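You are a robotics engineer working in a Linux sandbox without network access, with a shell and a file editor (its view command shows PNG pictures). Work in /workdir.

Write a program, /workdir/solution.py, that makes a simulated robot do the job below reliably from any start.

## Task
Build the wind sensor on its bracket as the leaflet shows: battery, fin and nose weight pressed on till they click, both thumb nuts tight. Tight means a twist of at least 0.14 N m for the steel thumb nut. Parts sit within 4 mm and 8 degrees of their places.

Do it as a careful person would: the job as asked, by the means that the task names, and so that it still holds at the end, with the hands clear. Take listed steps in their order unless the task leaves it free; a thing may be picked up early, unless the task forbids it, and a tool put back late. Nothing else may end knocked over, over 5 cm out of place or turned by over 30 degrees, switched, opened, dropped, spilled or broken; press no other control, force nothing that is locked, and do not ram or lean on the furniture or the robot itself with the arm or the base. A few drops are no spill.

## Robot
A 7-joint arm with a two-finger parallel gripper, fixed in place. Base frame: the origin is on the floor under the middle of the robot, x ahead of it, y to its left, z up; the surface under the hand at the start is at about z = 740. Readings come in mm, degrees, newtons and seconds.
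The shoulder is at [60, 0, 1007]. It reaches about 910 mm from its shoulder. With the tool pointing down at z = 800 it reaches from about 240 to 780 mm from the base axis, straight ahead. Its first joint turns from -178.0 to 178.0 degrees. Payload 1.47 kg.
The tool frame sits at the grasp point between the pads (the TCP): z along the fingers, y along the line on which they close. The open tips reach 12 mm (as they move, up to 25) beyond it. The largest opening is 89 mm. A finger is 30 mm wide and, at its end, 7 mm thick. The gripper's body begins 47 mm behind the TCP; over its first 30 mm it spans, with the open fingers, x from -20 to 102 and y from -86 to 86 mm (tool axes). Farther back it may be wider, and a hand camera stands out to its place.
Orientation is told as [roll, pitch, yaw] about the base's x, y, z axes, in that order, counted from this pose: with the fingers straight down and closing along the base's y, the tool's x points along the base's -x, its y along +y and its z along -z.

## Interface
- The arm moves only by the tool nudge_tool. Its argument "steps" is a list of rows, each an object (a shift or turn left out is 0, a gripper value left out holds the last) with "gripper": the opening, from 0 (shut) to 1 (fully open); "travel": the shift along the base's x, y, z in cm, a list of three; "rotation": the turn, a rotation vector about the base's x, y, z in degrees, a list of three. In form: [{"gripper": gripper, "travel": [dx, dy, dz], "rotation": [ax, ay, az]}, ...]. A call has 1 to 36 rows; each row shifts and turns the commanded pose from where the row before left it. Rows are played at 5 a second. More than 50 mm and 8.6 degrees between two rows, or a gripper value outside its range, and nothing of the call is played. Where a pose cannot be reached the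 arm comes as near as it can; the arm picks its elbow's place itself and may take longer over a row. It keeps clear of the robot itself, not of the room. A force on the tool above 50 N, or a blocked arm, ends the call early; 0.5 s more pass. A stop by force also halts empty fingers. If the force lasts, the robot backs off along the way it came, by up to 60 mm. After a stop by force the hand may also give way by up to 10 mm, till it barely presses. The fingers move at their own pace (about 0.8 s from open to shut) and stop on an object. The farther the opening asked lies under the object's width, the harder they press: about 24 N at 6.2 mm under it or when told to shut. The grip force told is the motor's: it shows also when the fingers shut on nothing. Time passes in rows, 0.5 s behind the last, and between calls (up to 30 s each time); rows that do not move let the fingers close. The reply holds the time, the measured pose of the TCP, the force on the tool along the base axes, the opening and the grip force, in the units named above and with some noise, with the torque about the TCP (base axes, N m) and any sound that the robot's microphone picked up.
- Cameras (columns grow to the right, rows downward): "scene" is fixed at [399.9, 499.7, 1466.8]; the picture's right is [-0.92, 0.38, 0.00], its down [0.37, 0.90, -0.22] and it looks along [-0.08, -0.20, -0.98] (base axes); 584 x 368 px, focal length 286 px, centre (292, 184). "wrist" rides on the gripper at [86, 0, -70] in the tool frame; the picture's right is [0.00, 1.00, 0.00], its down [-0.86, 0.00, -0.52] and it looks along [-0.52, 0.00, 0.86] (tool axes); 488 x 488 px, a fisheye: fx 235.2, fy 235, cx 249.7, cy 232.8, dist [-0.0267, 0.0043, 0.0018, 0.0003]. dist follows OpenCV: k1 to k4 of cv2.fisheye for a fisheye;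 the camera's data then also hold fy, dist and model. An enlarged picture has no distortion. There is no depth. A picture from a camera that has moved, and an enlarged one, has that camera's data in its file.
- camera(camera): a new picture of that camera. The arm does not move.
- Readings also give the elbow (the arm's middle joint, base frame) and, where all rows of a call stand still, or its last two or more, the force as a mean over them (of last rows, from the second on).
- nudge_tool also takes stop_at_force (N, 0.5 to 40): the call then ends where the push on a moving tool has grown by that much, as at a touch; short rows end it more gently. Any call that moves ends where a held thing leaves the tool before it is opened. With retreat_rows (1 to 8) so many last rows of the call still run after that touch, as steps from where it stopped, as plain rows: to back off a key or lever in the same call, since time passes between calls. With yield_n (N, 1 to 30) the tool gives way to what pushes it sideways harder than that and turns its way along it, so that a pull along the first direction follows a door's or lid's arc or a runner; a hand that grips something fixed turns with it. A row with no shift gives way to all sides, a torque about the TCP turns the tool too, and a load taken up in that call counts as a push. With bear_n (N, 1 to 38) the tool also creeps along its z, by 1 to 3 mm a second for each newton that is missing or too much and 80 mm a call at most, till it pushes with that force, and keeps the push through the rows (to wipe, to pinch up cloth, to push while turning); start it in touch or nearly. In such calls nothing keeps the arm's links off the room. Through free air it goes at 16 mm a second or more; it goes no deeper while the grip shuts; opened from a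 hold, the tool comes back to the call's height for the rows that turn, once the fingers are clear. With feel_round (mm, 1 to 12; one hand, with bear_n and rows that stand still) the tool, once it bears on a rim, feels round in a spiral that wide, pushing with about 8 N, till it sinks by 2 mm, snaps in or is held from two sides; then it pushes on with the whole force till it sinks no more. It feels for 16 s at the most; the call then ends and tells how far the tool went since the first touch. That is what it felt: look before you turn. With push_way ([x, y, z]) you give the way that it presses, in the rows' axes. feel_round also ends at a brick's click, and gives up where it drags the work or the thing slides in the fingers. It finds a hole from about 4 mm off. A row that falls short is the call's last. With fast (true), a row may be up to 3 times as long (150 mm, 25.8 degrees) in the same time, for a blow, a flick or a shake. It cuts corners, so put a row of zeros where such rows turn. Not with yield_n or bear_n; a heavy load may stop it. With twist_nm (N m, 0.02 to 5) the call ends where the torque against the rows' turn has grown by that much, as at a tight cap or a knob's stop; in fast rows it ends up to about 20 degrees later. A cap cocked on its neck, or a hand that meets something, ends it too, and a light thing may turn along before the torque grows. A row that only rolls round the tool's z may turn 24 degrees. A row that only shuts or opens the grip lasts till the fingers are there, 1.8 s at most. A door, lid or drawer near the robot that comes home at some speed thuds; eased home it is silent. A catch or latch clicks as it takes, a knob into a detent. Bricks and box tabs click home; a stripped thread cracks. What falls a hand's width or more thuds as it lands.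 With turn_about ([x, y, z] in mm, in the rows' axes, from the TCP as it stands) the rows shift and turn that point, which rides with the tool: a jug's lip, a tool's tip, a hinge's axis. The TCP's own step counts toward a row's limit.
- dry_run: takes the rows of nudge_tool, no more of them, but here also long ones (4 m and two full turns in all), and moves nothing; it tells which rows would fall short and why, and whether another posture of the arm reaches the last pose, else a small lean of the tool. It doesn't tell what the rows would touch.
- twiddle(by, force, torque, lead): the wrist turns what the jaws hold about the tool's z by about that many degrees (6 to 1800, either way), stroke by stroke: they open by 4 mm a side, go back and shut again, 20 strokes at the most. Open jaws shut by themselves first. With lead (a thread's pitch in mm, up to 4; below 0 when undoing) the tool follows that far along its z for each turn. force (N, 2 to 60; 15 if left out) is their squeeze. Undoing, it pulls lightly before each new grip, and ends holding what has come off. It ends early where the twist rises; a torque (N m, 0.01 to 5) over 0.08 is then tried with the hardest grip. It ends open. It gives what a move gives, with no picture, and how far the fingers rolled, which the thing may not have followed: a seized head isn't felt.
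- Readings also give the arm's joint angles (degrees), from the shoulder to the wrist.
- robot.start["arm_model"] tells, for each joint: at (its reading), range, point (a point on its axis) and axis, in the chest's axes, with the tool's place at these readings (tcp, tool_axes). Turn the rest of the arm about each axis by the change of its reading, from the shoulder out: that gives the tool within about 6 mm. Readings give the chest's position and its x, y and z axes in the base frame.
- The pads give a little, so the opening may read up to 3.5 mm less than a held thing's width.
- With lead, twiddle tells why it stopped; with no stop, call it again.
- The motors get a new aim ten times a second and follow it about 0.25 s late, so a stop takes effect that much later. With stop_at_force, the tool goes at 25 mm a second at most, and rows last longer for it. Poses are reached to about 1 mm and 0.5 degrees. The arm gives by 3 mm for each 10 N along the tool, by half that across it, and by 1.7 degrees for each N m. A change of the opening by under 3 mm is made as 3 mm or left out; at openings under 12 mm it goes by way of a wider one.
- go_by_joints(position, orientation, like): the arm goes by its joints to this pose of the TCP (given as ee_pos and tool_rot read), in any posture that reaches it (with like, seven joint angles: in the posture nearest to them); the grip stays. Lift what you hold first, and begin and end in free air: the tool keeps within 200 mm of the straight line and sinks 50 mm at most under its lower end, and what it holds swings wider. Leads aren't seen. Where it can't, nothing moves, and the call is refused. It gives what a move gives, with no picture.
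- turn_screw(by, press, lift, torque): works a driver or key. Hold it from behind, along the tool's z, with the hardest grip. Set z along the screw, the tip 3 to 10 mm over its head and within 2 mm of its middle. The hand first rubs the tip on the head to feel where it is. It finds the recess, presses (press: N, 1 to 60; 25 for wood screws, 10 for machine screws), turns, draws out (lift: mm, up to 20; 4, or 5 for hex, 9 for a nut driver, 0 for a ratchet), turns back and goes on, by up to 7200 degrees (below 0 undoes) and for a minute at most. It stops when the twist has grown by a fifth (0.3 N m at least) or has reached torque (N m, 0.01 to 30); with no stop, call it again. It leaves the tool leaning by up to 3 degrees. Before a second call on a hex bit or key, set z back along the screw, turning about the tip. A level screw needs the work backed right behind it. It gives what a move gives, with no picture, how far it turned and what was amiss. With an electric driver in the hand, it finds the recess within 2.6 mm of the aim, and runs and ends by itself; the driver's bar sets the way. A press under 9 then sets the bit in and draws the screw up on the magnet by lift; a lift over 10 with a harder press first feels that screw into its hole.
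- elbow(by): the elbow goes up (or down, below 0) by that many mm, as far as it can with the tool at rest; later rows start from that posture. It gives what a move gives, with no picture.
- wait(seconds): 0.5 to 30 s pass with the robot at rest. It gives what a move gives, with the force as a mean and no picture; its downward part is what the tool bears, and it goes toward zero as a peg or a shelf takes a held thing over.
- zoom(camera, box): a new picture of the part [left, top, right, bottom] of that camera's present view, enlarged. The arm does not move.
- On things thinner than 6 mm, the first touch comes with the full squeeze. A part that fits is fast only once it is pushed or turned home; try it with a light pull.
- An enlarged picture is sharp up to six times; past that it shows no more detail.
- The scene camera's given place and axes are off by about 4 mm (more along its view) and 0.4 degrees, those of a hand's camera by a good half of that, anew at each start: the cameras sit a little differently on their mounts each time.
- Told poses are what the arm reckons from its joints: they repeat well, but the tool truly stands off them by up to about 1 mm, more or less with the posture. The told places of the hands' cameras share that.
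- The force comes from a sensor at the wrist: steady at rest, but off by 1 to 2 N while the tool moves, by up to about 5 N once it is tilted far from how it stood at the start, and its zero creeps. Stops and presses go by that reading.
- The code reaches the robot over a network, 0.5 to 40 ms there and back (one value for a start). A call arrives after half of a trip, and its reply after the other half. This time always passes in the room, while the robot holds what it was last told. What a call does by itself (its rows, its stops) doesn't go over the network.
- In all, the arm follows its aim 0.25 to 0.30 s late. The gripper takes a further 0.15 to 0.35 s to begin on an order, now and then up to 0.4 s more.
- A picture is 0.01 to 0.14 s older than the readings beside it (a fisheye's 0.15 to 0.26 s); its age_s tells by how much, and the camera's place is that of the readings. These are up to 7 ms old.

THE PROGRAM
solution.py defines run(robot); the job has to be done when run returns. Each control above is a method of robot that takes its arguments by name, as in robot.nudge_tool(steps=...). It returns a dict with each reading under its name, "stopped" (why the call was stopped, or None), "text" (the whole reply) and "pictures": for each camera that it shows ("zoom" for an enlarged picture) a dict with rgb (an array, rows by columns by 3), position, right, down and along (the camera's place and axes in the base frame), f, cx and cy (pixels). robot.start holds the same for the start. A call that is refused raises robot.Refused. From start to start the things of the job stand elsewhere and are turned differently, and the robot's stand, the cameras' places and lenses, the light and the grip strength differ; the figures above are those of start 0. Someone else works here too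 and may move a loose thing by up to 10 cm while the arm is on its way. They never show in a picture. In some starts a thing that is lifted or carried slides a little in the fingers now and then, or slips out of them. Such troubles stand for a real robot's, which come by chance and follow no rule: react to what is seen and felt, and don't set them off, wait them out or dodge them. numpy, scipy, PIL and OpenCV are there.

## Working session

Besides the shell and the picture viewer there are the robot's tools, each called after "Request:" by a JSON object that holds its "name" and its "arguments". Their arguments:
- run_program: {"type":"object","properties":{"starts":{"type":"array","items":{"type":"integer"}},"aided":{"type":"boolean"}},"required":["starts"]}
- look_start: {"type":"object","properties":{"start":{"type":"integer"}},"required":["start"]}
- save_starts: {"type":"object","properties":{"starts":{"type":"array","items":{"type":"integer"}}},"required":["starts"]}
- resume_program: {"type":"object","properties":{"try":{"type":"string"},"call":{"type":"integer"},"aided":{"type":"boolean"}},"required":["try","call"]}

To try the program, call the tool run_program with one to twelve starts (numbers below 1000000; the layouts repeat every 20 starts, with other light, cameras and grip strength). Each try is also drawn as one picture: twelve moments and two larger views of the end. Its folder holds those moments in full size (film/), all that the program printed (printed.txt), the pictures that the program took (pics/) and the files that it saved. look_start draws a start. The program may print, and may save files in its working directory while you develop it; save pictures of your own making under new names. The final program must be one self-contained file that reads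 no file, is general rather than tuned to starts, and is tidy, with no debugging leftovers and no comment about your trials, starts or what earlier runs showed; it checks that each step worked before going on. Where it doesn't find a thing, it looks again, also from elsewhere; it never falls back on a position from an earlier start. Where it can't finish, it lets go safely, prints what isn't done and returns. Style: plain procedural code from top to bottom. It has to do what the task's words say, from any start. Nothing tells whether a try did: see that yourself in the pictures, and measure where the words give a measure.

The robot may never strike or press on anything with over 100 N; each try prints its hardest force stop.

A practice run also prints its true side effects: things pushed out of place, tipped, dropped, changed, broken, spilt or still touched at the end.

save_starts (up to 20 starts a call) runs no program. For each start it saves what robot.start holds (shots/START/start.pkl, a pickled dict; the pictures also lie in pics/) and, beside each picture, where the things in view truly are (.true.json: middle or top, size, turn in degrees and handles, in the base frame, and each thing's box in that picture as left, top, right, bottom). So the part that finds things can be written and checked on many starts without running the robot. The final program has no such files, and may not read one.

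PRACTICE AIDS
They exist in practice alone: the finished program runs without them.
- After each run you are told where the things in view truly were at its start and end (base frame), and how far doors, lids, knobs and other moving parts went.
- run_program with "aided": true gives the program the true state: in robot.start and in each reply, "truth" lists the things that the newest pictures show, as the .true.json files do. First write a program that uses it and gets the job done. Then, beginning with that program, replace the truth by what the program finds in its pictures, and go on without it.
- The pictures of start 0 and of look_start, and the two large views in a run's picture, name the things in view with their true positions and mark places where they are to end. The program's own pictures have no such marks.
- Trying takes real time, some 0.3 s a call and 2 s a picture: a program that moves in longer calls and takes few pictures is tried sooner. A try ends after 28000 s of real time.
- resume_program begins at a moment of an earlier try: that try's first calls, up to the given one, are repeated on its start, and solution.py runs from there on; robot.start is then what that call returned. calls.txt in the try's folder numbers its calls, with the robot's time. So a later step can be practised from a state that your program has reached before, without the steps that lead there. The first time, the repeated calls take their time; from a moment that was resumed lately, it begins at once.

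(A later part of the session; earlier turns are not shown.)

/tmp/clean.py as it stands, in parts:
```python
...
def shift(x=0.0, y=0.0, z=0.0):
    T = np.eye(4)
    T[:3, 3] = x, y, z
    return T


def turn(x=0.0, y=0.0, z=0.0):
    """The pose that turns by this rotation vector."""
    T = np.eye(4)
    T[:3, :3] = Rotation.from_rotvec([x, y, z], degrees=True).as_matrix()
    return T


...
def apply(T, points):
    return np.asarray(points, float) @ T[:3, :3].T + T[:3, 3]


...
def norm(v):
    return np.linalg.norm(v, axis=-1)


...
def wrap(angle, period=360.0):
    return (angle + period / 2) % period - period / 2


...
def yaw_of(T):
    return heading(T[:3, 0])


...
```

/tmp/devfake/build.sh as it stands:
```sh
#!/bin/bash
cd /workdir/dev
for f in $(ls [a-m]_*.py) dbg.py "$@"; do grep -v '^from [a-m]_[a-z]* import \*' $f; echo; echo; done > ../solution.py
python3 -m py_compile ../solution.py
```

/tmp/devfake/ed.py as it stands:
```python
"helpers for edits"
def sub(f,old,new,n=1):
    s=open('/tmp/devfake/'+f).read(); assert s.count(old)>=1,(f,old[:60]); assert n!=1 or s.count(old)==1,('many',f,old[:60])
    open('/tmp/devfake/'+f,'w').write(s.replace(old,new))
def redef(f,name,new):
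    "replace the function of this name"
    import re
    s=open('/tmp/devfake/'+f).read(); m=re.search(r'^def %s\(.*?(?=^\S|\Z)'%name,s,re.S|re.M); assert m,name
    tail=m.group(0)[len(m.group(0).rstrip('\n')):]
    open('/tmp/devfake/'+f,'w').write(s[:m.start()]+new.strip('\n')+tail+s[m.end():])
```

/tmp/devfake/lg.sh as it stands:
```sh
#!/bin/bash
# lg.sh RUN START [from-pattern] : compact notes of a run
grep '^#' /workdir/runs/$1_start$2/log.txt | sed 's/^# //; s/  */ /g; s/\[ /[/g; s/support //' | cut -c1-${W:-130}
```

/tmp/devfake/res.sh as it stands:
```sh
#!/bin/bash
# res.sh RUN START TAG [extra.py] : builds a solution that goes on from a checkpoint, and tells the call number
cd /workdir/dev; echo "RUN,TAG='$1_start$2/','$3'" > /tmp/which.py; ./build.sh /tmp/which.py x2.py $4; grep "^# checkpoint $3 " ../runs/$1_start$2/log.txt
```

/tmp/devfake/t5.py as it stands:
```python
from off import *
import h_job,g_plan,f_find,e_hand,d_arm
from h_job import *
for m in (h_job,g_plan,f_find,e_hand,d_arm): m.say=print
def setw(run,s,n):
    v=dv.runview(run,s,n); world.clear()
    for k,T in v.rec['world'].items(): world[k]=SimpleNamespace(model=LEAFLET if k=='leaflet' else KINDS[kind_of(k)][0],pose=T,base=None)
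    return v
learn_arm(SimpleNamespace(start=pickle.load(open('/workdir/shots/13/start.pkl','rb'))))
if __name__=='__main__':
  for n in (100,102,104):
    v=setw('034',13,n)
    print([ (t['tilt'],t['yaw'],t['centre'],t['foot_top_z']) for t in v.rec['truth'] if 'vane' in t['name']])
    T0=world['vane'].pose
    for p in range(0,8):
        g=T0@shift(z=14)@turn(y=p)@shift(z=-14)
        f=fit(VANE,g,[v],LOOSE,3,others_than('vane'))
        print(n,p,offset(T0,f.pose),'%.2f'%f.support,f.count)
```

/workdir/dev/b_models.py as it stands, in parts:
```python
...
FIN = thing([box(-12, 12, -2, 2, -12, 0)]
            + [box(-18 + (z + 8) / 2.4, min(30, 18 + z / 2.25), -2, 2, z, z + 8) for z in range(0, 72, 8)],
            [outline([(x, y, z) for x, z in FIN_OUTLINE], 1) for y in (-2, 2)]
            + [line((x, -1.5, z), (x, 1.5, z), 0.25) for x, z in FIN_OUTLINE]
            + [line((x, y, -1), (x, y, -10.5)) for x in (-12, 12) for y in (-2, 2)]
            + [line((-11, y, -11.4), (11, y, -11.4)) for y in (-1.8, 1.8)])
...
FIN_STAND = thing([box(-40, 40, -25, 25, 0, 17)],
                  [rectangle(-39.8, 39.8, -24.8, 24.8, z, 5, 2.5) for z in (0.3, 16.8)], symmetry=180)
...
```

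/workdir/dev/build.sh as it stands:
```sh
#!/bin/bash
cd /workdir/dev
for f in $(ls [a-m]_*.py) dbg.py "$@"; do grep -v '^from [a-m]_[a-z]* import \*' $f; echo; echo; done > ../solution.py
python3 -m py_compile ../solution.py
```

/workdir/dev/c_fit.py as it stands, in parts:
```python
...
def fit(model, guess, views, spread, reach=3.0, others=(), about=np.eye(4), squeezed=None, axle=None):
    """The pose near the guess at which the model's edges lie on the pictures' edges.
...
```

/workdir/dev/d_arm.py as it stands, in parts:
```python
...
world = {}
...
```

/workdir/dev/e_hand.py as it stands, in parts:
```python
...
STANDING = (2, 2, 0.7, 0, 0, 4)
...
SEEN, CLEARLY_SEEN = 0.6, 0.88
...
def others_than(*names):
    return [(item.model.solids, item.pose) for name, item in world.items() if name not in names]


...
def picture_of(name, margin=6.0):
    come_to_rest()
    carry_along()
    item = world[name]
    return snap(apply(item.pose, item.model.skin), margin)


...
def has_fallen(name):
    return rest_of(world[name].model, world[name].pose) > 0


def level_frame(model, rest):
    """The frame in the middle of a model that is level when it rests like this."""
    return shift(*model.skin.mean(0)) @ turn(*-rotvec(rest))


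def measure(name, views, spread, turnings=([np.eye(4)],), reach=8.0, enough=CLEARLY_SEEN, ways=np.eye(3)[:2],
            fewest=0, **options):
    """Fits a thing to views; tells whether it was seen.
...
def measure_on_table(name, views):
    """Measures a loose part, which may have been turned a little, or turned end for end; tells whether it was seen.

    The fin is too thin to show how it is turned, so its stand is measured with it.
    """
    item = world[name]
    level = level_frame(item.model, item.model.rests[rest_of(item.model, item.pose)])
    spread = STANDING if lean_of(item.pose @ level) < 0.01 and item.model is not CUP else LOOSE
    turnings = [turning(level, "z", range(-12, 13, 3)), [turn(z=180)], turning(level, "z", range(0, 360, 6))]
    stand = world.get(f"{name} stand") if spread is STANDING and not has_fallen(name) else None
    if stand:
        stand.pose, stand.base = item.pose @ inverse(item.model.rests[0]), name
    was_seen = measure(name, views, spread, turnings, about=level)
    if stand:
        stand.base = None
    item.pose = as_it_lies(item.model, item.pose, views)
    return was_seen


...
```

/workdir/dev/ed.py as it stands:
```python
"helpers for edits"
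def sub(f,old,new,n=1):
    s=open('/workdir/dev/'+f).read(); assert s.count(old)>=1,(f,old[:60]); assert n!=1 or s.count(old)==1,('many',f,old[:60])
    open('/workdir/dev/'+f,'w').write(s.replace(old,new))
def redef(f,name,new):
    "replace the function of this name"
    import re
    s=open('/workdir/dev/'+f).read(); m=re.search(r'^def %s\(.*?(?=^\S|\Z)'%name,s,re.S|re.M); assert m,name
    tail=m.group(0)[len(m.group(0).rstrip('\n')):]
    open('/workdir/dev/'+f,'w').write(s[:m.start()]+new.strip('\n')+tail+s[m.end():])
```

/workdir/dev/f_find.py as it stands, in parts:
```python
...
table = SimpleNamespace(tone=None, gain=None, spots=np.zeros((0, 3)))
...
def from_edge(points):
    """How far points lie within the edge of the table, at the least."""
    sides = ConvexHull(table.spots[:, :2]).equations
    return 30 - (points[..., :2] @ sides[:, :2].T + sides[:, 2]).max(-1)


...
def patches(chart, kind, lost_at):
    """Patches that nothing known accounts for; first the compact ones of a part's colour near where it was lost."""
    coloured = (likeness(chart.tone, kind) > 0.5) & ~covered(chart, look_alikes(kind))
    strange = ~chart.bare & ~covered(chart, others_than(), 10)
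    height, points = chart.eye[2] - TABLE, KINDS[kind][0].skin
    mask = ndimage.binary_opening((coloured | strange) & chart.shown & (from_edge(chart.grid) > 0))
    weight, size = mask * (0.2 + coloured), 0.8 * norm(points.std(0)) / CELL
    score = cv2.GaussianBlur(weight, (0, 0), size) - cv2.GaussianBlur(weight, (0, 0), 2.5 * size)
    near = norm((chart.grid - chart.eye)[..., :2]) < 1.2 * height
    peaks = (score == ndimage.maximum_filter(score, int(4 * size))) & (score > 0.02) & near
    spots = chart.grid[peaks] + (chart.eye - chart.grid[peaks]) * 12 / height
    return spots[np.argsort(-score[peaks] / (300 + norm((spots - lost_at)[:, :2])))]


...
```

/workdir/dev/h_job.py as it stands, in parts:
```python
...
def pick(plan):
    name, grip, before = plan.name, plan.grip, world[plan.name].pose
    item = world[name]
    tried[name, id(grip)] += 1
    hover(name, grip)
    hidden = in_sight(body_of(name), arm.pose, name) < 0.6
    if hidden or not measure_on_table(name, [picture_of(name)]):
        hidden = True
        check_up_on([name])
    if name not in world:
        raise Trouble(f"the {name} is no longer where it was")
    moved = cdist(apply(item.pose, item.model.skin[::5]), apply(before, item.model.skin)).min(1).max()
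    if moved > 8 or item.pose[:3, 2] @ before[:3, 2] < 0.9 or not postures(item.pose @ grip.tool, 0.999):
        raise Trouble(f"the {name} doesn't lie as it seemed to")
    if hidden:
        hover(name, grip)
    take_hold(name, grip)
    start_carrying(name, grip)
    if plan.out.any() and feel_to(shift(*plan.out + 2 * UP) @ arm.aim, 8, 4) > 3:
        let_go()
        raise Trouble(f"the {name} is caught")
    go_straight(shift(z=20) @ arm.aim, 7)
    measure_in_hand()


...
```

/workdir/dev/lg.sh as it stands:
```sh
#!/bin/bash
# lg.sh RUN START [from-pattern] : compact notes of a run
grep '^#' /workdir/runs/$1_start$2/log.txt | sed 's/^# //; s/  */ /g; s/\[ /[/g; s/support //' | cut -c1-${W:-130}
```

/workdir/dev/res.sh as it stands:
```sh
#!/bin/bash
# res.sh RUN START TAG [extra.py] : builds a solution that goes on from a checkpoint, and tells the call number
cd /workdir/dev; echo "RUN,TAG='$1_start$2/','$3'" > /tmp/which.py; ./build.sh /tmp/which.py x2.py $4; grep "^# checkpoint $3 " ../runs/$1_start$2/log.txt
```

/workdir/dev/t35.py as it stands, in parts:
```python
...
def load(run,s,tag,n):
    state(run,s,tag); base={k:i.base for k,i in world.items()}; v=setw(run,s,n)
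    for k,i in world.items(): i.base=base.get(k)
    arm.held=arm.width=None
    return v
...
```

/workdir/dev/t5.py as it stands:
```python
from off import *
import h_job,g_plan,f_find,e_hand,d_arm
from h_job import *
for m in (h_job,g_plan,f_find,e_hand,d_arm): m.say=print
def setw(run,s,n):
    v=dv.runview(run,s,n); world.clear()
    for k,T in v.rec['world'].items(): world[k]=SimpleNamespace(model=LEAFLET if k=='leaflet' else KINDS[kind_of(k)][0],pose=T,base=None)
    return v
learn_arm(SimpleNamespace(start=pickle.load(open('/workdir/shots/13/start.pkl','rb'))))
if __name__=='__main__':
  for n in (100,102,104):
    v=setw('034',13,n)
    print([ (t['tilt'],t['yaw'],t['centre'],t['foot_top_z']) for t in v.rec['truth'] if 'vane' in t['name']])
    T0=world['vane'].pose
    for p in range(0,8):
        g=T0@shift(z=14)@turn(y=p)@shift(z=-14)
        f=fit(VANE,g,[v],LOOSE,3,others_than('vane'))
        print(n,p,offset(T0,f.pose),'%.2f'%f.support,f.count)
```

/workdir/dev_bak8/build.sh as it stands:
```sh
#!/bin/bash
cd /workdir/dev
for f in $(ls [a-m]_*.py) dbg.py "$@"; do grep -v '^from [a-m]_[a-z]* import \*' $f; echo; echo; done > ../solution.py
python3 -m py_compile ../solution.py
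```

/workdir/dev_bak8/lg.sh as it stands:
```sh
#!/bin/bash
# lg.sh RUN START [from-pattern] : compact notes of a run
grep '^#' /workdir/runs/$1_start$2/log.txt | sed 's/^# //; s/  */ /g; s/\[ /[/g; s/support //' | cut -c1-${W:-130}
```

View /workdir/pics/vw.png

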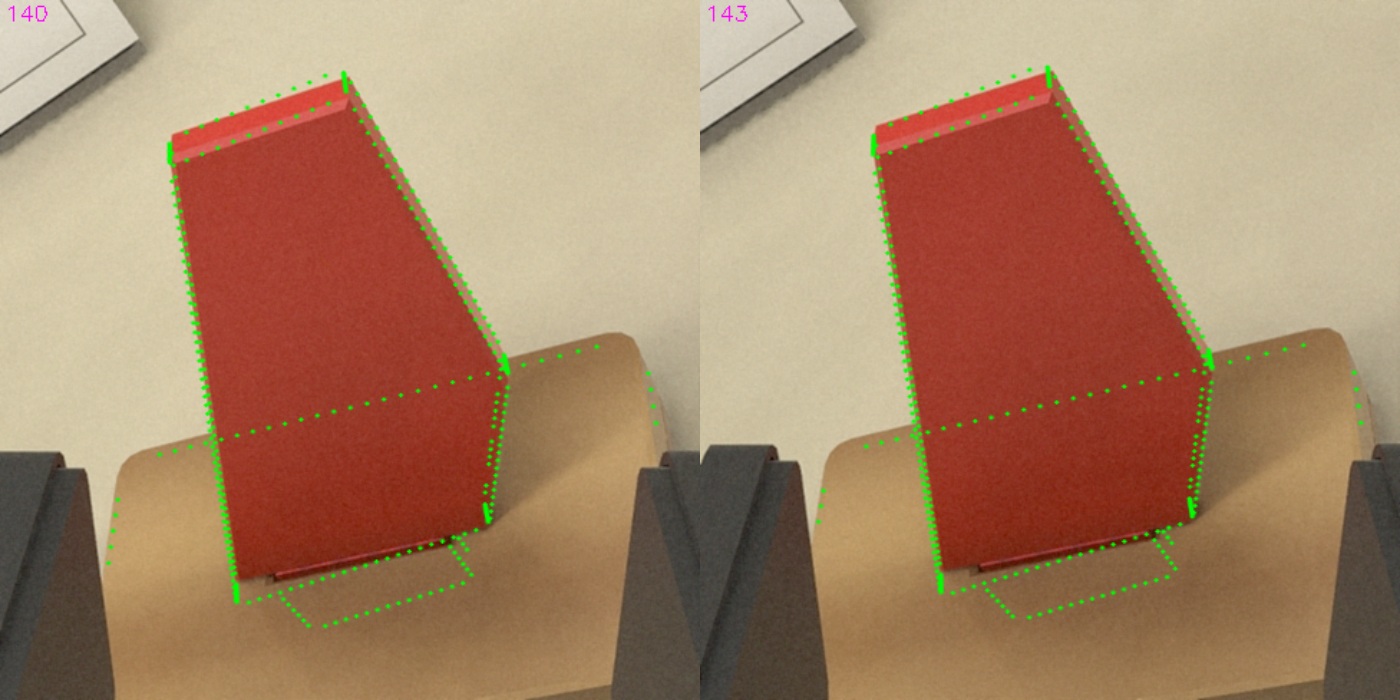

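```bash
cd /workdir/dev; cat > p1.py <<'E'
from ed import *
sub('e_hand.py','''    was_seen = measure(name, views, spread, turnings, about=level)
''','''    was_seen = measure(name, views, spread, turnings, enough=0.74 if stand else CLEARLY_SEEN, about=level)
''')
E
python3 p1.py
cat > t44.py <<'E'
from t5 import *
import re,glob,sys
for m in (h_job,g_plan,f_find,e_hand,d_arm): m.say=lambda *a:None
rows=[]
for d in sorted(glob.glob('/workdir/runs/04[4-8]_start*')):
    run,s=re.match(r'.*/(\d+)_start(\d+)',d).groups(); s=int(s)
    L=open(d+'/log.txt').read().splitlines(); after=False; k=0
    for l in L:
        if l.startswith('# plan fin'): after=True
        m=re.match(r'# measure fin (\d+) ',l)
        if m and after and k<2:
            after=False; k+=1; n=int(m[1])
            try: v=setw(run,s,n)
            except Exception as e: continue
            tr=[t for t in v.rec['truth'] if t['name']=='tail fin']
            if not tr or tr[0]['tilt'] or 'fin stand' not in world or 'fin' not in world or has_fallen('fin'): continue
            t=tr[0]; out=[]
            T0=world['fin'].pose
            mm=SimpleNamespace(**{**vars(FIN),'riders':[(FIN_STAND,shift(z=-17))]})
            sup=[fit(mm,T0@G,[v],STANDING,3,others_than('fin','fin stand'),about=level_frame(FIN,FIN.rests[0])).support for G in (np.eye(4),turn(z=180),turn(z=10),shift(0,6),shift(6,0))]
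            for G in (np.eye(4),turn(z=180),turn(z=10),shift(0,6),shift(6,0)):
                setw(run,s,n); world['fin'].pose=T0@G
                ok=measure_on_table('fin',[v]); T=world['fin'].pose
                c=apply(T,[6,0,30]); dd=(c-t['centre'])@T[:3,:3]
                out.append('%d %5.1f %4.1f'%(ok,wrap(yaw_of(T)-t['yaw'],180),norm(dd)))
            print(run,s,n,np.round(sup,2),' | '.join(out),flush=True)
E
OMP_NUM_THREADS=1 python3 t44.py
```

```text
044 103 142 [0.83 0.43 0.42 0.42 0.81] 1   0.0  1.2 | 1  -0.0  1.1 | 1   0.1  1.2 | 1   0.0  1.2 | 1  -0.0  1.1
044 106 120 [0.52 0.78 0.24 0.31 0.51] 1  -2.1  0.4 | 1  -2.1  0.6 | 1  -2.1  0.4 | 1  -2.1  0.4 | 1  -2.1  0.4
044 107 135 [0.99 0.64 0.51 0.5  0.99] 1   0.3  0.7 | 1   0.3  0.7 | 1   0.7  1.0 | 1   0.2  0.7 | 1   0.3  0.7
044 109 125 [1.   0.71 1.   0.55 1.  ] 1  -0.8  0.4 | 1  -0.8  0.4 | 1  -0.7  0.4 | 1  -0.8  0.4 | 1  -0.8  0.4
044 110 171 [0.79 0.13 0.73 0.8  0.78] 1  -0.3  0.9 | 1  -0.3  0.9 | 1   3.8  1.9 | 1  -0.3  0.7 | 1  -0.3  1.0
044 115 119 [1.   0.85 0.46 0.51 0.71] 1   0.7  0.8 | 1   0.0 12.5 | 1   0.7  0.8 | 1   0.7  0.8 | 1   0.7  0.8
044 117 134 [1.   0.5  0.42 0.52 0.81] 1   0.3  0.2 | 1   0.3  0.2 | 1   0.3  0.2 | 1   0.3  0.2 | 1   0.1  2.4
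044 118 148 [0.8  0.16 0.75 0.54 0.8 ] 1  -0.6  1.1 | 1  -0.6  1.1 | 1  14.1  2.8 | 1   2.6  2.3 | 1  -0.6  1.1
044 121 168 [0.91 0.59 0.51 0.51 0.68] 1   1.4  1.0 | 1   1.4  1.0 | 1   1.8  1.5 | 1   1.4  1.2 | 1   1.5  1.1
044 128 132 [0.97 0.58 0.45 0.49 0.51] 1   0.2  0.5 | 1   0.2  0.7 | 1   0.2  0.5 | 1   0.2  0.5 | 1   0.2  0.5
044 140 221 [0.98 0.55 0.44 0.44 0.49] 1  -0.7  0.6 | 1  -0.7  0.6 | 1  -0.7  0.6 | 1  -0.7  0.6 | 1  -0.8  0.6
045 102 218 [0.97 0.75 0.47 0.38 0.98] 1   0.6  0.2 | 1  -0.9 11.6 | 1   1.1  0.3 | 1   1.1  0.4 | 1   0.5  1.0
045 104 200 [0.93 0.51 0.43 0.47 0.62] 1  -0.5  1.0 | 1  -0.4  0.9 | 1  -0.5  0.9 | 1  -0.4  1.0 | 1  -0.4  0.9
045 105 212 [0.89 0.25 0.89 0.82 0.16] 1   0.0  1.8 | 1   0.0  1.8 | 1   0.2  1.8 | 1  -0.3  2.5 | 1   0.0  1.8
045 106 119 [1.   0.71 0.47 0.5  1.  ] 1  -0.2  0.5 | 1  -0.2  0.5 | 1  -0.2  0.5 | 1  -0.2  0.5 | 1  -0.2  0.8
045 108 307 [0.92 0.28 0.9  0.88 0.21] 1   1.8  0.7 | 1   1.6  0.7 | 1   2.9  0.7 | 1   2.0  1.3 | 1   1.2  0.6
045 108 314 [0.93 0.4  0.91 0.92 0.26] 1   0.8  0.7 | 1   0.8  0.8 | 1   1.5  0.7 | 1   0.8  0.4 | 1   0.5  0.6
045 111 215 [1.   0.5  0.37 0.4  0.63] 1   0.3  0.4 | 1   0.3  0.4 | 1   0.4  0.3 | 1   0.5  0.3 | 1   0.2  0.4
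045 112 165 [0.99 0.58 0.35 0.41 0.64] 1   0.6  0.3 | 1   0.6  0.3 | 1   0.6  0.3 | 1   0.5  0.3 | 1   0.5  0.3
045 113 147 [1.   0.41 0.35 0.41 1.  ] 1   0.2  2.5 | 1   0.2  2.5 | 1   0.2  2.5 | 1   0.2  2.5 | 1   0.2  2.5
045 114 210 [0.83 0.15 0.84 0.8  0.83] 1   0.1  1.6 | 1   0.2  1.7 | 1   5.8  1.8 | 1   0.4  2.2 | 1  -0.1  1.0
045 114 213 [0.83 0.13 0.86 0.8  0.82] 1  -0.0  1.0 | 1  -0.1  0.8 | 1   5.8  1.4 | 1   0.5  1.9 | 1  -0.1  0.7
046 160 124 [1.   0.8  0.42 0.45 0.53] 1  -0.5  0.6 | 1  -0.3 12.4 | 1  -0.4  0.7 | 1  -0.5  0.6 | 1  -0.5  0.6
046 161 162 [0.99 0.68 0.49 0.5  0.77] 1  -0.1  1.0 | 1  -0.1  1.0 | 1  -0.1  1.1 | 1  -0.1  0.9 | 1  -0.1  5.6
046 162 117 [0.95 0.63 0.44 0.48 0.93] 1  -0.3  0.7 | 1  -0.3  0.8 | 1   0.0  0.7 | 1  -0.2  0.7 | 1  -0.1  1.7
046 163 159 [0.98 0.47 0.35 0.31 0.99] 1  -0.0  1.3 | 1  -0.1  1.3 | 1   0.1  1.2 | 1   0.1  1.2 | 1   0.1  1.2
046 164 136 [0.91 0.57 0.43 0.48 0.67] 1   1.4  1.3 | 1   1.1  1.1 | 1   1.4  1.3 | 1  -0.0  1.3 | 1   0.1  1.1
046 165 129 [0.88 0.28 0.88 0.88 0.19] 1  -0.3  1.3 | 1  -0.3  1.4 | 1  -0.1  1.3 | 1  -0.3  1.3 | 1  -0.4  1.4
046 166 133 [0.98 0.84 0.46 0.52 0.99] 1  -0.6  0.6 | 1  -1.2 11.4 | 1  -0.6  0.6 | 1  -0.6  0.6 | 1  -0.6  1.3
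046 167 136 [1.   0.7  0.34 0.34 0.52] 1  -0.4  0.9 | 1   0.1 12.3 | 1  -0.1  0.3 | 1  -0.4  0.9 | 1  -0.4  1.0
046 168 179 [0.96 0.57 0.47 0.49 0.96] 1   0.6  0.1 | 1   0.6  0.1 | 1   0.7  0.1 | 1   1.1  0.7 | 1   0.6  0.3
046 169 135 [1.   0.48 0.99 0.55 0.73] 1  -0.4  1.0 | 1  -0.4  1.1 | 1  -0.3  1.0 | 1  -0.4  1.0 | 1  -0.4  1.0
046 170 173 [0.83 0.15 0.81 0.81 0.82] 1  -0.2  1.5 | 1  -0.1  1.7 | 1   5.3  1.1 | 1   0.2  2.2 | 1  -0.4  1.1
047 171 111 [0.99 0.68 0.41 0.34 0.66] 1  -0.1  0.4 | 1  -0.4  4.9 | 1  -0.0  0.4 | 1  -0.0  0.4 | 1  -0.1  0.4
048 172 133 [0.99 0.7  0.38 0.47 0.66] 1   0.6  0.3 | 1  -0.3  2.2 | 1   0.6  0.3 | 1   0.6  0.3 | 1   0.6  0.3
048 174 137 [0.79 0.13 0.84 0.78 0.14] 1  -0.2  1.8 | 1  -0.3  1.8 | 1   5.8  2.7 | 1   0.4  2.4 | 1  -0.3  1.8
048 175 165 [1.   0.84 0.52 0.57 0.71] 1   0.3  0.5 | 1   0.6 12.2 | 1   0.3  0.5 | 1   0.3  0.5 | 1   0.3  0.5
048 176 141 [0.85 0.64 0.85 0.49 0.82] 1  -0.5  1.1 | 1  -0.5  1.1 | 1  -0.4  1.0 | 1  -0.5  1.0 | 1  -0.6  1.8
048 177 150 [0.98 0.35 0.39 0.43 0.98] 1   0.3  0.6 | 1   0.3  0.6 | 1   0.3  0.6 | 1   0.3  0.6 | 1   0.3  0.9
048 178 130 [0.78 0.16 0.77 0.78 0.78] 1  -0.0  0.7 | 1  -0.0  0.7 | 1   0.1  0.8 | 1   0.0  1.1 | 1  -0.0  0.6
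048 179 144 [0.99 0.62 0.51 0.52 0.73] 1   0.2  1.0 | 1   0.2  0.9 | 1   0.2  1.0 | 1   0.2  0.9 | 1   0.2  0.8
048 185 124 [0.88 0.23 0.88 0.88 0.88] 1  -0.5  1.2 | 1  -0.5  1.2 | 1  -0.3  1.2 | 1  -0.4  1.2 | 1  -0.5  1.2
048 189 142 [1.   0.5  1.   0.38 1.  ] 1  -0.8  1.2 | 1  -0.8  1.2 | 1  -0.8  1.2 | 1  -0.8  1.2 | 1  -0.8  1.6
048 190 140 [0.78 0.16 0.82 0.78 0.16] 1  -0.4  1.0 | 1  -0.4  1.1 | 1   6.8  1.9 | 1   0.5  1.8 | 1   5.8  3.2
048 190 143 [0.79 0.17 0.81 0.76 0.18] 1  -0.4  0.8 | 1  -0.4  0.8 | 1   6.9  1.8 | 1   0.4  2.0 | 1  -0.4  0.8
048 193 120 [0.98 0.37 0.35 0.45 0.8 ] 1   0.1  0.9 | 1   0.1  0.9 | 1   0.1  0.9 | 1   0.1  0.9 | 1   0.1  1.5
```

```bash
cd /workdir/dev; cat > p1.py <<'E'
from ed import *
sub('e_hand.py','''turnings, enough=0.74 if stand else CLEARLY_SEEN, about=level)''','''turnings, about=level)''')
sub('h_job.py','''    if hidden or not measure_on_table(name, [picture_of(name)]):''','''    if hidden or not measure_on_table(name, [picture_of(name, 18 if name == "fin" else 6)]):''')
E
python3 p1.py; W=170 ./lg.sh 048 173 | sed -n '1,110p'
```

```text
pick_out bracket 1 1 0.92 0.67 851 20 [634.98 239.29 739.09] [-0.01 -0. 1. ]
leaflet 0.5876780089722894
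mount [-0.73 0.6 -0.3 0.34 -0.03 0.02] [636.52 240.43 740. ] -45.03709840713762 12
pick_out cup stand 16 1 0.96 0.76 384 48 [395.17 464.66 739.8 ] [0. 0. 1.]
pick_out fin stand 17 1 0.78 0.74 126 25 [910.28 202.24 740.34] [0. 0. 1.]
pick_out fin 18 1 0.79 0.91 110 1 [910.54 202.12 757.34] [0. 0. 1.]
pick_out vane 19 1 0.81 0.86 449 15 [764.39 -103.93 739.98] [0. 0. 1.]
pick_out hub 20 1 0.84 0.82 489 18 [364.03 247.74 740.74] [0. 0. 1.]
pick_out cup 21 1 0.75 0.89 366 40 [661.75 327.07 745.59] [0.2 -0.98 -0. ]
pick_out cup 22 1 0.75 0.98 387 9 [527.68 188.73 745.4 ] [0.2 -0.98 -0.04]
pick_out cup 23 1 0.66 0.94 366 72 [374.68 315.21 745.46] [0.2 -0.98 -0. ]
pick_out battery 24 1 0.73 0.90 156 18 [617.63 451.22 740.11] [0. 0. 1.]
pick_out nose 25 1 0.80 0.96 78 1 [772.54 96.63 739.91] [0. 0. 1.]
pick_out nut 26 1 0.81 0.92 138 1 [249.15 409.75 740.25] [0. 0. 1.]
pick_out nut 27 1 0.74 0.88 138 1 [609.56 340.08 740.16] [0. 0. 1.]
pick_out bearing 28 1 0.68 0.93 188 1 [602.52 -0.12 740.08] [0. 0. 1.]
pick_out bearing 29 1 0.66 0.95 188 1 [648.11 368.41 740.04] [0. 0. 1.]
measure fin 30 [-0.17 -0.09 -0.95 0. 0. -0. ] 0.88 396
checkpoint 0 50
aside nut 2 0.004138300189236361 0.0 [0. 0. 0.] [179.91 500.21 741. ] 0.0
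measure nut 2 32 [-0.21 -0.06 0.26 0. 0. -0. ] 1.00 136
TROUBLE stopped on the way (stopped in row 3: the held thing left the tool; the commanded pose is now the measured one)
measure battery 34 [-0.3 0.54 -0.65 0. 0. -0.13] 0.97 312
measure bearing 2 36 [-0.56 -0.42 -0.13 0. 0. -0. ] 0.99 374
measure cup 1 38 [-0.3 -1.02 -0.97 0.02 0.02 -0.28] 0.93 717
identify nut 41 [609.22 340.69 752. ] 0.39 0.39 0.34 0.31 0.29 0.32 0.31 0.27 0.31 0.29 0.37 0.36 0.30 0.35 0.42 1.00 0.40 0.42
identified 1.00 406 [608.56 340.16 740.07] [0. 0. 1.]
aside nut 2 1.0557108038743928 0.0 [0. 0. 0.] [179.91 500.21 741. ] 0.0
measure nut 2 44 [-0.04 0.11 0.21 0. 0. -0. ] 1.00 136
measure nut 2 45 [0.06 -0.03 -0.11 -0.36 -0.27 0. ] 1.00 122
measure nut 2 46 [-0.01 -0.01 0.04 0.05 0.08 -0. ] 1.00 122
measure nut 2 47 [0.42 0.38 0.15 0. 0. -0. ] 0.99 136
plan battery 6.676188677204664 2.6 0 [0. 0. 0.]
measure battery 48 [-0.02 0.07 0.27 0. 0. 0.2 ] 0.95 125
measure battery 49 [0.39 0.31 -0.41 0.37 -0.71 -0.51] 1.00 103
measure battery 50 [-0.07 -0.15 0.34 0.39 -0.06 -0.09] 1.00 104
measure bracket 51 [0.1 -0.27 -0.02 0. 0. 0. ] 0.91 118
measure battery 52 [-0.05 -0.11 0.18 -0.02 0.01 -0.03] 1.00 104
felt [0.3 0.1 10.1 -0.06 0.12 -0.15] [-1. -1. 0.3]
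measure battery 53 [-0.08 0.41 0. 0.56 0.73 0.33] 1.00 94
sits battery [0.08 -0.41 0. ] 0.9152395279988546
checkpoint 1 142
plan bearing 1 2.4076247722288047 0.0 0 [0. 0. 0.]
measure bearing 1 54 [0.05 0.06 0.1 0. 0. -0. ] 0.99 187
measure bearing 1 55 [0.11 -0.04 0.17 0.4 -0.35 -0. ] 0.95 161
measure bearing 1 56 [0.07 -0.08 -0.01 -0.06 -0.14 -0. ] 0.96 161
measure bracket 57 [-0.17 0.07 0.02 0. 0. 0. ] 0.96 236
measure bearing 1 58 [0.02 0.01 0.01 0.05 -0.06 0. ] 0.96 161
felt [0.78 -0.18 0.35 -0.04 -0.42 0.03] [-0.3 -0.5 2.2]
measure bearing 1 59 [0.29 0.13 0.58 -0.15 -0.23 -0. ] 1.00 123
sits bearing 1 [-0.26 0.18 0.58] 0.2757307274051031
checkpoint 2 168
plan bearing 2 2.4053364337980883 0.0 0 [0. 0. 0.]
measure bearing 2 60 [0.18 0.01 0.26 0. 0. -0. ] 1.00 187
measure bearing 2 61 [0.3 0.17 0.31 0.12 -0.03 0.01] 0.97 172
TROUBLE stopped on the way (the held thing left the tool; the commanded pose is now the measured one)
measure nose 63 [-0.42 -0.17 -0.21 0. 0. 0. ] 0.99 153
identify bearing 66 [450.87 74.08 752. ] 0.28 0.31 0.32 0.30 0.29 0.34 0.27 0.20 0.26 0.24 0.33 0.32 0.29 0.21 0.37 0.26 0.37
identify bearing 70 [461.63 69.81 752. ] 0.34 0.40 0.23 0.20 0.23 0.19 0.33 0.22 0.36 0.22 0.33 0.27 0.20 0.31 0.43 0.23 0.35
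identify bearing 74 [683.36 177.07 752. ] 0.21 0.41 0.22 0.26 0.14 0.36 0.40 0.19 0.11 0.28 0.40 0.36 0.43 0.29 0.50 0.45 0.73
identify bearing 78 [302.72 226.1 752. ] 0.35 0.32 0.32 0.31 0.32 0.32 0.31 0.41 0.37 0.25 0.30 0.22 0.33 0.26 0.43 0.25 0.35
identify bearing 81 [170.42 358.4 752. ] 0.33 0.21 0.21 0.33 0.22 0.22 0.21 0.27 0.20 0.29 0.21 0.21 0.21 0.32 0.34 0.29 0.38
identify bearing 85 [332.61 189.43 752. ] 0.28 0.29 0.28 0.26 0.29 0.28 0.22 0.30 0.28 0.26 0.25 0.27 0.29 0.32 0.33 0.31 0.35
identify bearing 89 [665.59 -143.23 752. ] 0.20 0.22 0.25 0.23 0.26 0.20 0.24 0.21 0.25 0.22 0.26 0.23 0.22 0.23 0.30 0.25 0.33
identify bearing 93 [712.83 192.24 752. ] 0.55 0.21 0.11 0.28 0.28 0.35 0.34 0.26 0.24 0.62 0.30 0.19 0.21 0.66 0.80 0.39 0.03
identify bearing 98 [166.96 357.55 752. ] 0.22 0.22 0.21 0.22 0.29 0.21 0.22 0.24 0.24 0.32 0.22 0.24 0.24 0.21 0.42 0.27 0.34
identify bearing 101 [110.55 413.97 752. ] 0.23 0.25 0.22 0.22 0.24 0.22 0.24 0.19 0.23 0.22 0.22 0.24 0.23 0.26 0.28 0.26 0.36
identify bearing 106 [580.42 281.82 752. ] 0.11 0.13 0.11 0.11 0.77 0.12 0.31 0.33 0.15 0.34 0.60 0.27 0.28 0.75 0.93 0.36 0.42
identified 0.93 152 [584.87 283.86 769.01] [0.89 0.05 0.46]
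TROUBLE there is no way to take the bearing 2
measure cup 1 109 [-0.14 -0.12 0.04 -0.11 -0.03 -0.18] 0.92 717
measure cup 2 111 [0.26 -1.27 0.03 2.07 0.05 -0.31] 0.91 708
identify bearing 114 [415.16 113.51 752. ] 0.21 0.20 0.23 0.20 0.20 0.25 0.21 0.20 0.20 0.34 0.27 0.19 0.22 0.22 0.34 0.27 0.34
identify bearing 118 [707.35 195.84 752. ] 0.11 0.17 0.30 0.10 0.34 0.30 0.34 0.36 0.38 0.16 0.09 0.13 0.38 0.19 0.38 0.26 0.22
identify bearing 122 [495.66 27.98 752. ] 0.31 0.29 0.26 0.35 0.31 0.28 0.33 0.29 0.35 0.34 0.20 0.38 0.35 0.22 0.46 0.24 0.32
identify bearing 126 [242.87 286.1 752. ] 0.24 0.27 0.26 0.21 0.25 0.21 0.24 0.27 0.28 0.24 0.23 0.25 0.22 0.17 0.31 0.20 0.35
identify bearing 129 [145.59 383.38 752. ] 0.22 0.33 0.30 0.22 0.21 0.32 0.34 0.34 0.33 0.30 0.25 0.24 0.31 0.24 0.39 0.25 0.36
identify bearing 133 [376.77 143.66 752. ] 0.27 0.20 0.26 0.26 0.21 0.23 0.23 0.24 0.24 0.23 0.22 0.31 0.19 0.19 0.32 0.27 0.42
identify bearing 136 [407.75 114.62 752. ] 0.25 0.26 0.23 0.25 0.28 0.24 0.25 0.26 0.21 0.22 0.23 0.24 0.22 0.29 0.30 0.25 0.40
identify bearing 140 [584.7 -61.64 752. ] 0.29 0.18 0.21 0.19 0.21 0.19 0.22 0.24 0.19 0.22 0.18 0.20 0.22 0.24 0.38 0.24 0.29
identify bearing 144 [214.26 320.1 752. ] 0.26 0.22 0.27 0.24 0.23 0.23 0.20 0.23 0.24 0.22 0.27 0.22 0.28 0.17 0.36 0.24 0.38
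identify bearing 149 [160.31 359.24 752. ] 0.26 0.20 0.24 0.20 0.23 0.20 0.32 0.21 0.24 0.24 0.24 0.21 0.23 0.24 0.33 0.25 0.35
identify bearing 152 [109.73 411.77 752. ] 0.24 0.24 0.25 0.24 0.17 0.24 0.21 0.23 0.24 0.26 0.26 0.32 0.25 0.24 0.35 0.28 0.33
identify bearing 156 [554.5 237.51 752. ] 0.14 0.02 0.02 0.02 0.01 0.06 0.03 0.01 0.04 0.02 0.02 0.02 0.09 0.10 0.16 0.10 0.21
identify bearing 160 [688.25 169. 752. ] 0.46 0.28 0.35 0.15 0.33 0.43 0.44 0.42 0.38 0.41 0.34 0.37 0.37 0.38 0.86 0.47 0.88
identify bearing 163 [574.02 287.11 752. ] 0.54 0.93 0.30 0.04 0.49 0.23 0.44 0.22 0.44 0.20 0.98 0.12 0.50 0.17 0.98 0.31 0.88
identify bearing 169 [74.34 451.46 752. ] 0.30 0.38 0.21 0.28 0.23 0.26 0.27 0.18 0.22 0.22 0.19 0.25 0.23 0.21 0.40 0.27 0.33
identify bearing 174 [308.61 450.14 752. ] 0.02 0.12 0.00 0.00 0.00 0.00 0.00 0.00 0.00 0.00 0.00 0.00 0.00 0.00 0.13 0.11 0.11
identify bearing 180 [34.78 539.53 752. ] 0.26 0.22 0.23 0.26 0.45 0.31 0.21 0.28 0.27 0.24 0.19 0.28 0.23 0.23 0.48 0.33 0.44
TROUBLE not to be seen: bearing 2
measure nut 2 183 [-0.06 -0.08 0.32 0. 0. -0. ] 0.98 270
identify bearing 186 [369.29 159.15 752. ] 0.22 0.24 0.21 0.26 0.22 0.19 0.19 0.26 0.21 0.20 0.30 0.24 0.18 0.21 0.49 0.23 0.40
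identify bearing 190 [594.72 -61.87 752. ] 0.23 0.22 0.25 0.24 0.23 0.22 0.24 0.24 0.23 0.22 0.27 0.33 0.24 0.23 0.39 0.24 0.35
identify bearing 193 [710.93 191.86 752. ] 0.13 0.20 0.21 0.16 0.11 0.31 0.09 0.17 0.27 0.13 0.21 0.15 0.17 0.09 0.90 0.18 0.19
identify bearing 197 [512.23 6.62 752. ] 0.27 0.27 0.26 0.24 0.22 0.31 0.23 0.25 0.27 0.30 0.24 0.26 0.24 0.25 0.47 0.27 0.31
identify bearing 201 [278.43 250.5 752. ] 0.29 0.27 0.49 0.38 0.26 0.51 0.31 0.32 0.39 0.24 0.34 0.24 0.30 0.28 0.70 0.27 0.41
identify bearing 204 [163.65 365.28 752. ] 0.21 0.26 0.21 0.20 0.30 0.24 0.22 0.23 0.28 0.24 0.33 0.30 0.25 0.39 0.41 0.29 0.46
identify bearing 208 [404.22 116.39 752. ] 0.23 0.19 0.35 0.20 0.28 0.23 0.23 0.29 0.29 0.28 0.29 0.34 0.29 0.22 0.37 0.27 0.34
identify bearing 211 [460.37 62.18 752. ] 0.18 0.20 0.18 0.21 0.18 0.18 0.22 0.18 0.19 0.20 0.16 0.20 0.20 0.26 0.38 0.25 0.40
identify bearing 215 [606.94 -82.37 752. ] 0.22 0.20 0.24 0.24 0.17 0.19 0.18 0.20 0.15 0.20 0.18 0.19 0.19 0.20 0.24 0.24 0.30
identify bearing 219 [357.61 400.13 752. ] 0.08 0.03 0.06 0.00 0.00 0.01 0.03 0.02 0.00 0.00 0.00 0.00 0.00 0.01 0.16 0.11 0.09
identify bearing 222 [276.26 299.42 752. ] 0.52 0.56 0.36 0.66 0.24 0.26 0.27 0.39 0.65 0.43 0.36 0.30 0.43 0.36 0.66 0.49 0.58
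identify bearing 227 [139.7 381.15 752. ] 0.33 0.28 0.32 0.24 0.17 0.35 0.21 0.28 0.28 0.28 0.19 0.33 0.27 0.19 0.37 0.25 0.36
identify bearing 230 [170.83 350.02 752. ] 0.26 0.18 0.30 0.30 0.21 0.21 0.25 0.22 0.17 0.21 0.23 0.24 0.27 0.24 0.39 0.24 0.43
identify bearing 234 [556.24 224.28 752. ] 0.12 0.14 0.07 0.04 0.03 0.05 0.14 0.06 0.06 0.14 0.07 0.04 0.08 0.06 0.27 0.19 0.16
identify bearing 238 [688.97 170.28 752. ] 0.25 0.32 0.29 0.16 0.17 0.32 0.30 0.16 0.27 0.31 0.33 0.20 0.24 0.31 0.84 0.38 0.21
identify bearing 241 [578.62 284.51 752. ] 0.66 0.55 0.52 0.93 0.59 0.96 0.21 0.62 0.74 0.21 0.56 0.20 0.29 0.90 0.96 0.32 0.30
identify bearing 245 [290.25 230.04 752. ] 0.31 0.31 0.47 0.27 0.28 0.30 0.30 0.31 0.40 0.30 0.30 0.37 0.27 0.30 0.53 0.19 0.48
identify bearing 250 [81.94 444.58 752. ] 0.21 0.22 0.24 0.24 0.24 0.24 0.24 0.24 0.23 0.23 0.20 0.23 0.22 0.21 0.28 0.23 0.35
identify bearing 254 [622.1 -94.7 752. ] 0.18 0.19 0.17 0.19 0.21 0.19 0.19 0.16 0.20 0.21 0.19 0.21 0.21 0.20 0.24 0.24 0.32
```

```bash
cd /workdir/dev; cat > t42.py <<'E'
from t35 import *
load('048',173,'2',66)
for p in [(450.87,74.08),(461.6,69.8),(302.7,226.1),(170.4,358.4),(665.6,-143.2),(110.5,414),(495.7,28),(584.7,-61.6),(34.8,539.5),(276.3,299.4)]:
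    print(p,from_edge(np.array(p)))
print(len(table.spots))
E
OMP_NUM_THREADS=1 python3 t42.py; cat dbg.py
```

```text
(450.87, 74.08) 5.215907319411542
(461.6, 69.8) 9.77674605806476
(302.7, 226.1) 7.938268426979732
(170.4, 358.4) 7.938268426979732
(665.6, -143.2) 3.412785027385837
(110.5, 414) 4.8977092678775875
(495.7, 28) 4.332023842928322
(584.7, -61.6) 3.9077597742164585
(34.8, 539.5) 4.799999999999997
(276.3, 299.4) 41.101576464628806
936
import pickle, time, os
VIEWS=[]; CALLS=[0]
def keep_view(view,reply,cam='zoom'):
    p=dict(reply["pictures"][cam]); p['rgb']=cv2.imencode('.png',np.asarray(p['rgb'],np.uint8))[1]; VIEWS.append(dict(pic=p,tool=arm.pose.copy(),opening=arm.opening,joints=arm.joints.copy(),mount=arm.mount.copy(),held=arm.held,in_hand=arm.in_hand,truth=reply.get('truth'),world={k:v.pose.copy() for k,v in world.items()}))
    view.n=len(VIEWS)-1
    pickle.dump(VIEWS[-1],open('view%03d.pkl'%view.n,'wb')); VIEWS[-1]=None
np.set_printoptions(suppress=True,precision=2,linewidth=170)
class Logged:
    def __init__(s,r): s.r=r; s.start=r.start; s.Refused=r.Refused; s.f=open('log.txt','w'); s.t0=time.time()
    def __getattr__(s,k):
        def call(**a):
            try: rep=getattr(s.r,k)(**a); CALLS[0]+=1
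            except s.Refused as e: print('# REFUSED',k,e,{x:np.round(y,1).tolist() for x,y in a.items() if x!="steps"},file=s.f,flush=True); raise
            short={x:((len(y),np.round(np.sum([r.get('travel',[0,0,0]) for r in y],0)*10,2).tolist(),np.round(np.sum([r.get('rotation',[0,0,0]) for r in y],0),2).tolist()) if x=='steps' else np.round(y,2).tolist() if not isinstance(y,str) else y) for x,y in a.items()}
            extra={x:y for x,y in rep.items() if x not in ('pictures','truth','text','time_s','ee_pos','tool_rot','wrist_force','moment','width','grasp_force','joint angles','elbow','chest position','chest axes') and y is not None and x[:6] not in('joints','stoppe') and 'times' not in x}; extra.update({'stopped':rep['stopped'][:70]} if rep.get('stopped') else {})
            words=[l for l in rep['text'].split('\n') if l.split(':')[0] not in rep and k!='zoom']
            print(CALLS[0],k,short,'t',rep.get('time_s'),'real %d'%(time.time()-s.t0),*([len(VIEWS)] if k=='zoom' else [rep.get(x) for x in ('ee_pos','tool_rot','wrist_force','moment','width','grasp_force','joint angles')]),extra,' | '.join(words),file=s.f,flush=True)
            return rep
        return call
def say(*a):
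    print('#',*a,file=arm.robot.f,flush=True)
def checkpoint(tag):
    a={k:v for k,v in vars(arm).items() if k not in('robot','reply')}
    w={n:{k:v for k,v in vars(i).items() if k!='model'} for n,i in world.items()}
    pickle.dump((a,w,CALLS[0],(table.spots,lost,table.tone,table.gain),[{k:v for k,v in vars(x).items()} for x in STEPS]),open(f'state_{tag}.pkl','wb')); say('checkpoint',tag,CALLS[0])
def restore(robot,run,tag):
    import glob
    a,w,CALLS[0],top,steps=pickle.load(open(glob.glob(f'/workdir/runs/{run.rstrip("/")}{"" if run[-1]=="/" else "*"}/state_{tag}.pkl')[0],'rb'))
    vars(arm).update(a); world.clear(); table.spots=np.unique(np.round(np.array(top[0])/20)*20,axis=0) if isinstance(top[0],list) else top[0]; table.tone=top[2]; table.gain=top[3] if len(top)>3 else 1; lost.update(top[1])
    for n,i in w.items(): world[n]=SimpleNamespace(model=LEAFLET if n=='leaflet' else KINDS[kind_of(n)][0],**i)
    for x,y in zip(STEPS,steps): vars(x).update({k:v for k,v in y.items() if k not in('kind','base','seat','entry','rests_at','focus')})
    if robot: arm.robot=Logged(robot); note(robot.start); arm.aim=a['aim']
def from_truth(t):
    c,y=np.array(t['centre']),t['yaw']; foot=[c[0],c[1],t['foot_top_z'][0]]; n=t['name']
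    if n=='wind cup': return 'cup',CUP,upright(c,y)@turn(y=-10.5)@turn(x=-90)@shift(-33,-5.5,-7)
    if n=='vane arm': return 'vane',VANE,upright(foot,y)@shift(-36)
    if n=='tail fin': return 'fin',FIN,upright(foot,y)@shift(-6,0,12)
    k,m={'bearing':('bearing',BEARING),'rotor hub':('hub',HUB),'nose weight':('nose',NOSE),'sensor battery':('battery',BATTERY),'steel thumb nut':('nut',NUT),'cup stand':('cup stand',CUP_STAND),'fin stand':('fin stand',FIN_STAND),'leaflet':('leaflet',LEAFLET)}[n]
    return k,m,upright(foot,y)
def seed0(robot):
    learn_arm(robot); arm.robot=Logged(robot); arm.mount=nudged(np.eye(4),[1.71,-0.52,1.24,0.07,-0.05,-0.31])
    world['bracket']=SimpleNamespace(model=BRACKET,pose=upright((530.5,347.7,740),-44.8)); world['leaflet']=SimpleNamespace(model=LEAFLET,pose=upright((709,602,740),-40))
    world['fin stand']=SimpleNamespace(model=FIN_STAND,pose=upright((772,163,740),-53))
    for t in robot.start['truth']:
        k,m,T=from_truth(t)
        if k in('cup','bearing','nut'): k+=' %d'%(1+sum(n[:-2]==k for n in world))
        world[k]=SimpleNamespace(model=m,pose=T)
def told(name):
    t=[t for t in arm.robot.camera(camera='scene')['truth'] if name in t['name']]
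    for x in t: say('truth',x['name'],apply(inverse(world['bracket'].pose),x['centre']),'yaw',wrap(x['yaw']-yaw_of(world['bracket'].pose)),'tilt',x['tilt'],x['foot_top_z'])
```

```bash
cd /workdir/dev; cat > p1.py <<'E'
from ed import *
sub('f_find.py','''(from_edge(chart.grid) > 0))''','''(from_edge(chart.grid) > 12))''')
E
python3 p1.py; ./res.sh 048 190 11
```

```text
# checkpoint 11 535
```

Request:
{"name": "resume_program", "arguments": {"try": "048_start190", "call": 535, "aided": true}}

```text
start 190: the program ran to its end; ended at 1132 s after 81 calls; force stops 0; side effects: none; picture: runs/049_start190/film.png
truly, at the start (base frame, mm): bearing middle [566.0, 268.0, 751.0], turned 127.0 degrees; bearing middle [557.0, 408.0, 751.0], turned -116.0 degrees; rotor hub middle [236.0, 516.0, 754.0], turned -62.0 degrees; wind cup middle [309.0, 442.0, 748.0], turned 103.0 degrees; wind cup middle [670.0, 370.0, 748.0], turned -121.0 degrees; wind cup middle [571.0, 501.0, 748.0], turned 105.0 degrees; vane arm middle [742.0, -3.0, 754.0], turned 159.0 degrees; tail fin middle [931.0, 50.0, 787.0], turned -65.0 degrees; nose weight middle [750.0, 128.0, 751.0], turned -70.0 degrees; sensor battery middle [426.0, 319.0, 756.0], turned -160.0 degrees; steel thumb nut middle [531.0, 196.0, 748.0], turned 132.0 degrees; steel thumb nut middle [792.0, 165.0, 748.0], turned -101.0 degrees
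truly, at the end (base frame, mm): bearing middle [757.0, 191.0, 831.0], turned 138.0 degrees; rotor hub middle [587.0, 361.0, 822.0], turned -47.0 degrees; wind cup middle [638.0, 351.0, 827.0], turned -16.0 degrees; wind cup middle [570.0, 410.0, 827.0], turned 103.0 degrees; wind cup middle [553.0, 321.0, 827.0], turned -136.0 degrees; vane arm middle [779.0, 167.0, 856.0], turned -47.0 degrees; tail fin middle [836.0, 107.0, 888.0], turned -47.0 degrees; nose weight middle [720.0, 229.0, 865.0], turned 157.0 degrees; sensor battery middle [672.0, 276.0, 798.0], turned 135.0 degrees; steel thumb nut middle [587.0, 361.0, 845.0], turned 117.0 degrees; steel thumb nut middle [757.0, 191.0, 879.0], turned -87.0 degrees
built
```

```bash
cd /workdir/dev; ./build.sh; W=170 ./lg.sh 049 190
```

```text
checkpoint 11 535
plan fin 17.27579102438803 11.6 0 [0. 0. 0.]
measure fin 0 [0.51 -0.21 0.18 0. 0. -0.58] 0.79 298
measure fin 1 [-0.4 0.58 0.14 -0.26 0.41 -1.12] 0.86 219
measure fin 2 [-0.13 0.12 -0.04 -0.02 0.12 -0.12] 0.85 220
measure vane 4 [-0.84 0.55 -0.07 -0.47 0.46 0.64] 0.95 269
measure fin 5 [-0.14 0.07 -0.2 -0.11 0.04 0.03] 0.79 218
felt [0.12 -0.57 1.43 -0.2 0.06 -0.12] [0.1 -0.3 0.3]
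measure vane 7 [-0.25 0.3 -0.27 0.34 2. 0.14] 0.93 316
measure fin 8 [-0.5 0.22 2.16 -0.09 -0.32 0.35] 0.99 199
measure vane 10 [0. -0.07 0.34 0.28 -0.36 0.49] 0.94 379
measure fin 11 [0.1 0.03 0.22 -1.58 0.01 -1.13] 0.85 198
sits fin [0.1 0.03 0.22] 1.5809794860162565
checkpoint e 585
measure hub 12 [0.07 0.56 -0.09 0.41 0.31 -0.12] 0.82 337
measure hub 14 [-0.18 0.48 0.06 0.15 -0.64 -0.29] 0.99 320
review cup 1 13 [-0.19 0.08 -0.51 -0.17 6.26 0.04] 0.8271179
sits cup 1 [-0.19 0.08 -0.51] 6.259794383292624
measure hub 16 [0.17 -1.04 -0.07 -0.91 0.52 -0.06] 0.97 380
measure hub 18 [-0.51 0.27 -0.1 0.56 0.58 0.09] 0.88 365
review cup 2 17 [-0.09 0.04 -0.43 -1.32 4.19 0.36] 0.9090529
sits cup 2 [-0.09 0.04 -0.43] 4.393682441233066
measure hub 20 [0.95 -0.09 0.18 -0.19 -1. 0.12] 0.84 300
measure hub 22 [-0.48 0.04 0.16 0. 0.22 -0.1 ] 0.80 314
review cup 3 21 [-0.19 0.13 -0.94 -0.69 3.65 0.15] 0.93372715
sits cup 3 [-0.19 0.13 -0.94] 3.712276694349484
measure hub 24 [0.43 -0.02 -0.22 0.16 -0.43 -0.19] 0.88 441
measure vane 25 [-0.33 -0.86 -0.12 -0.67 0.32 -0.01] 0.68 273
```

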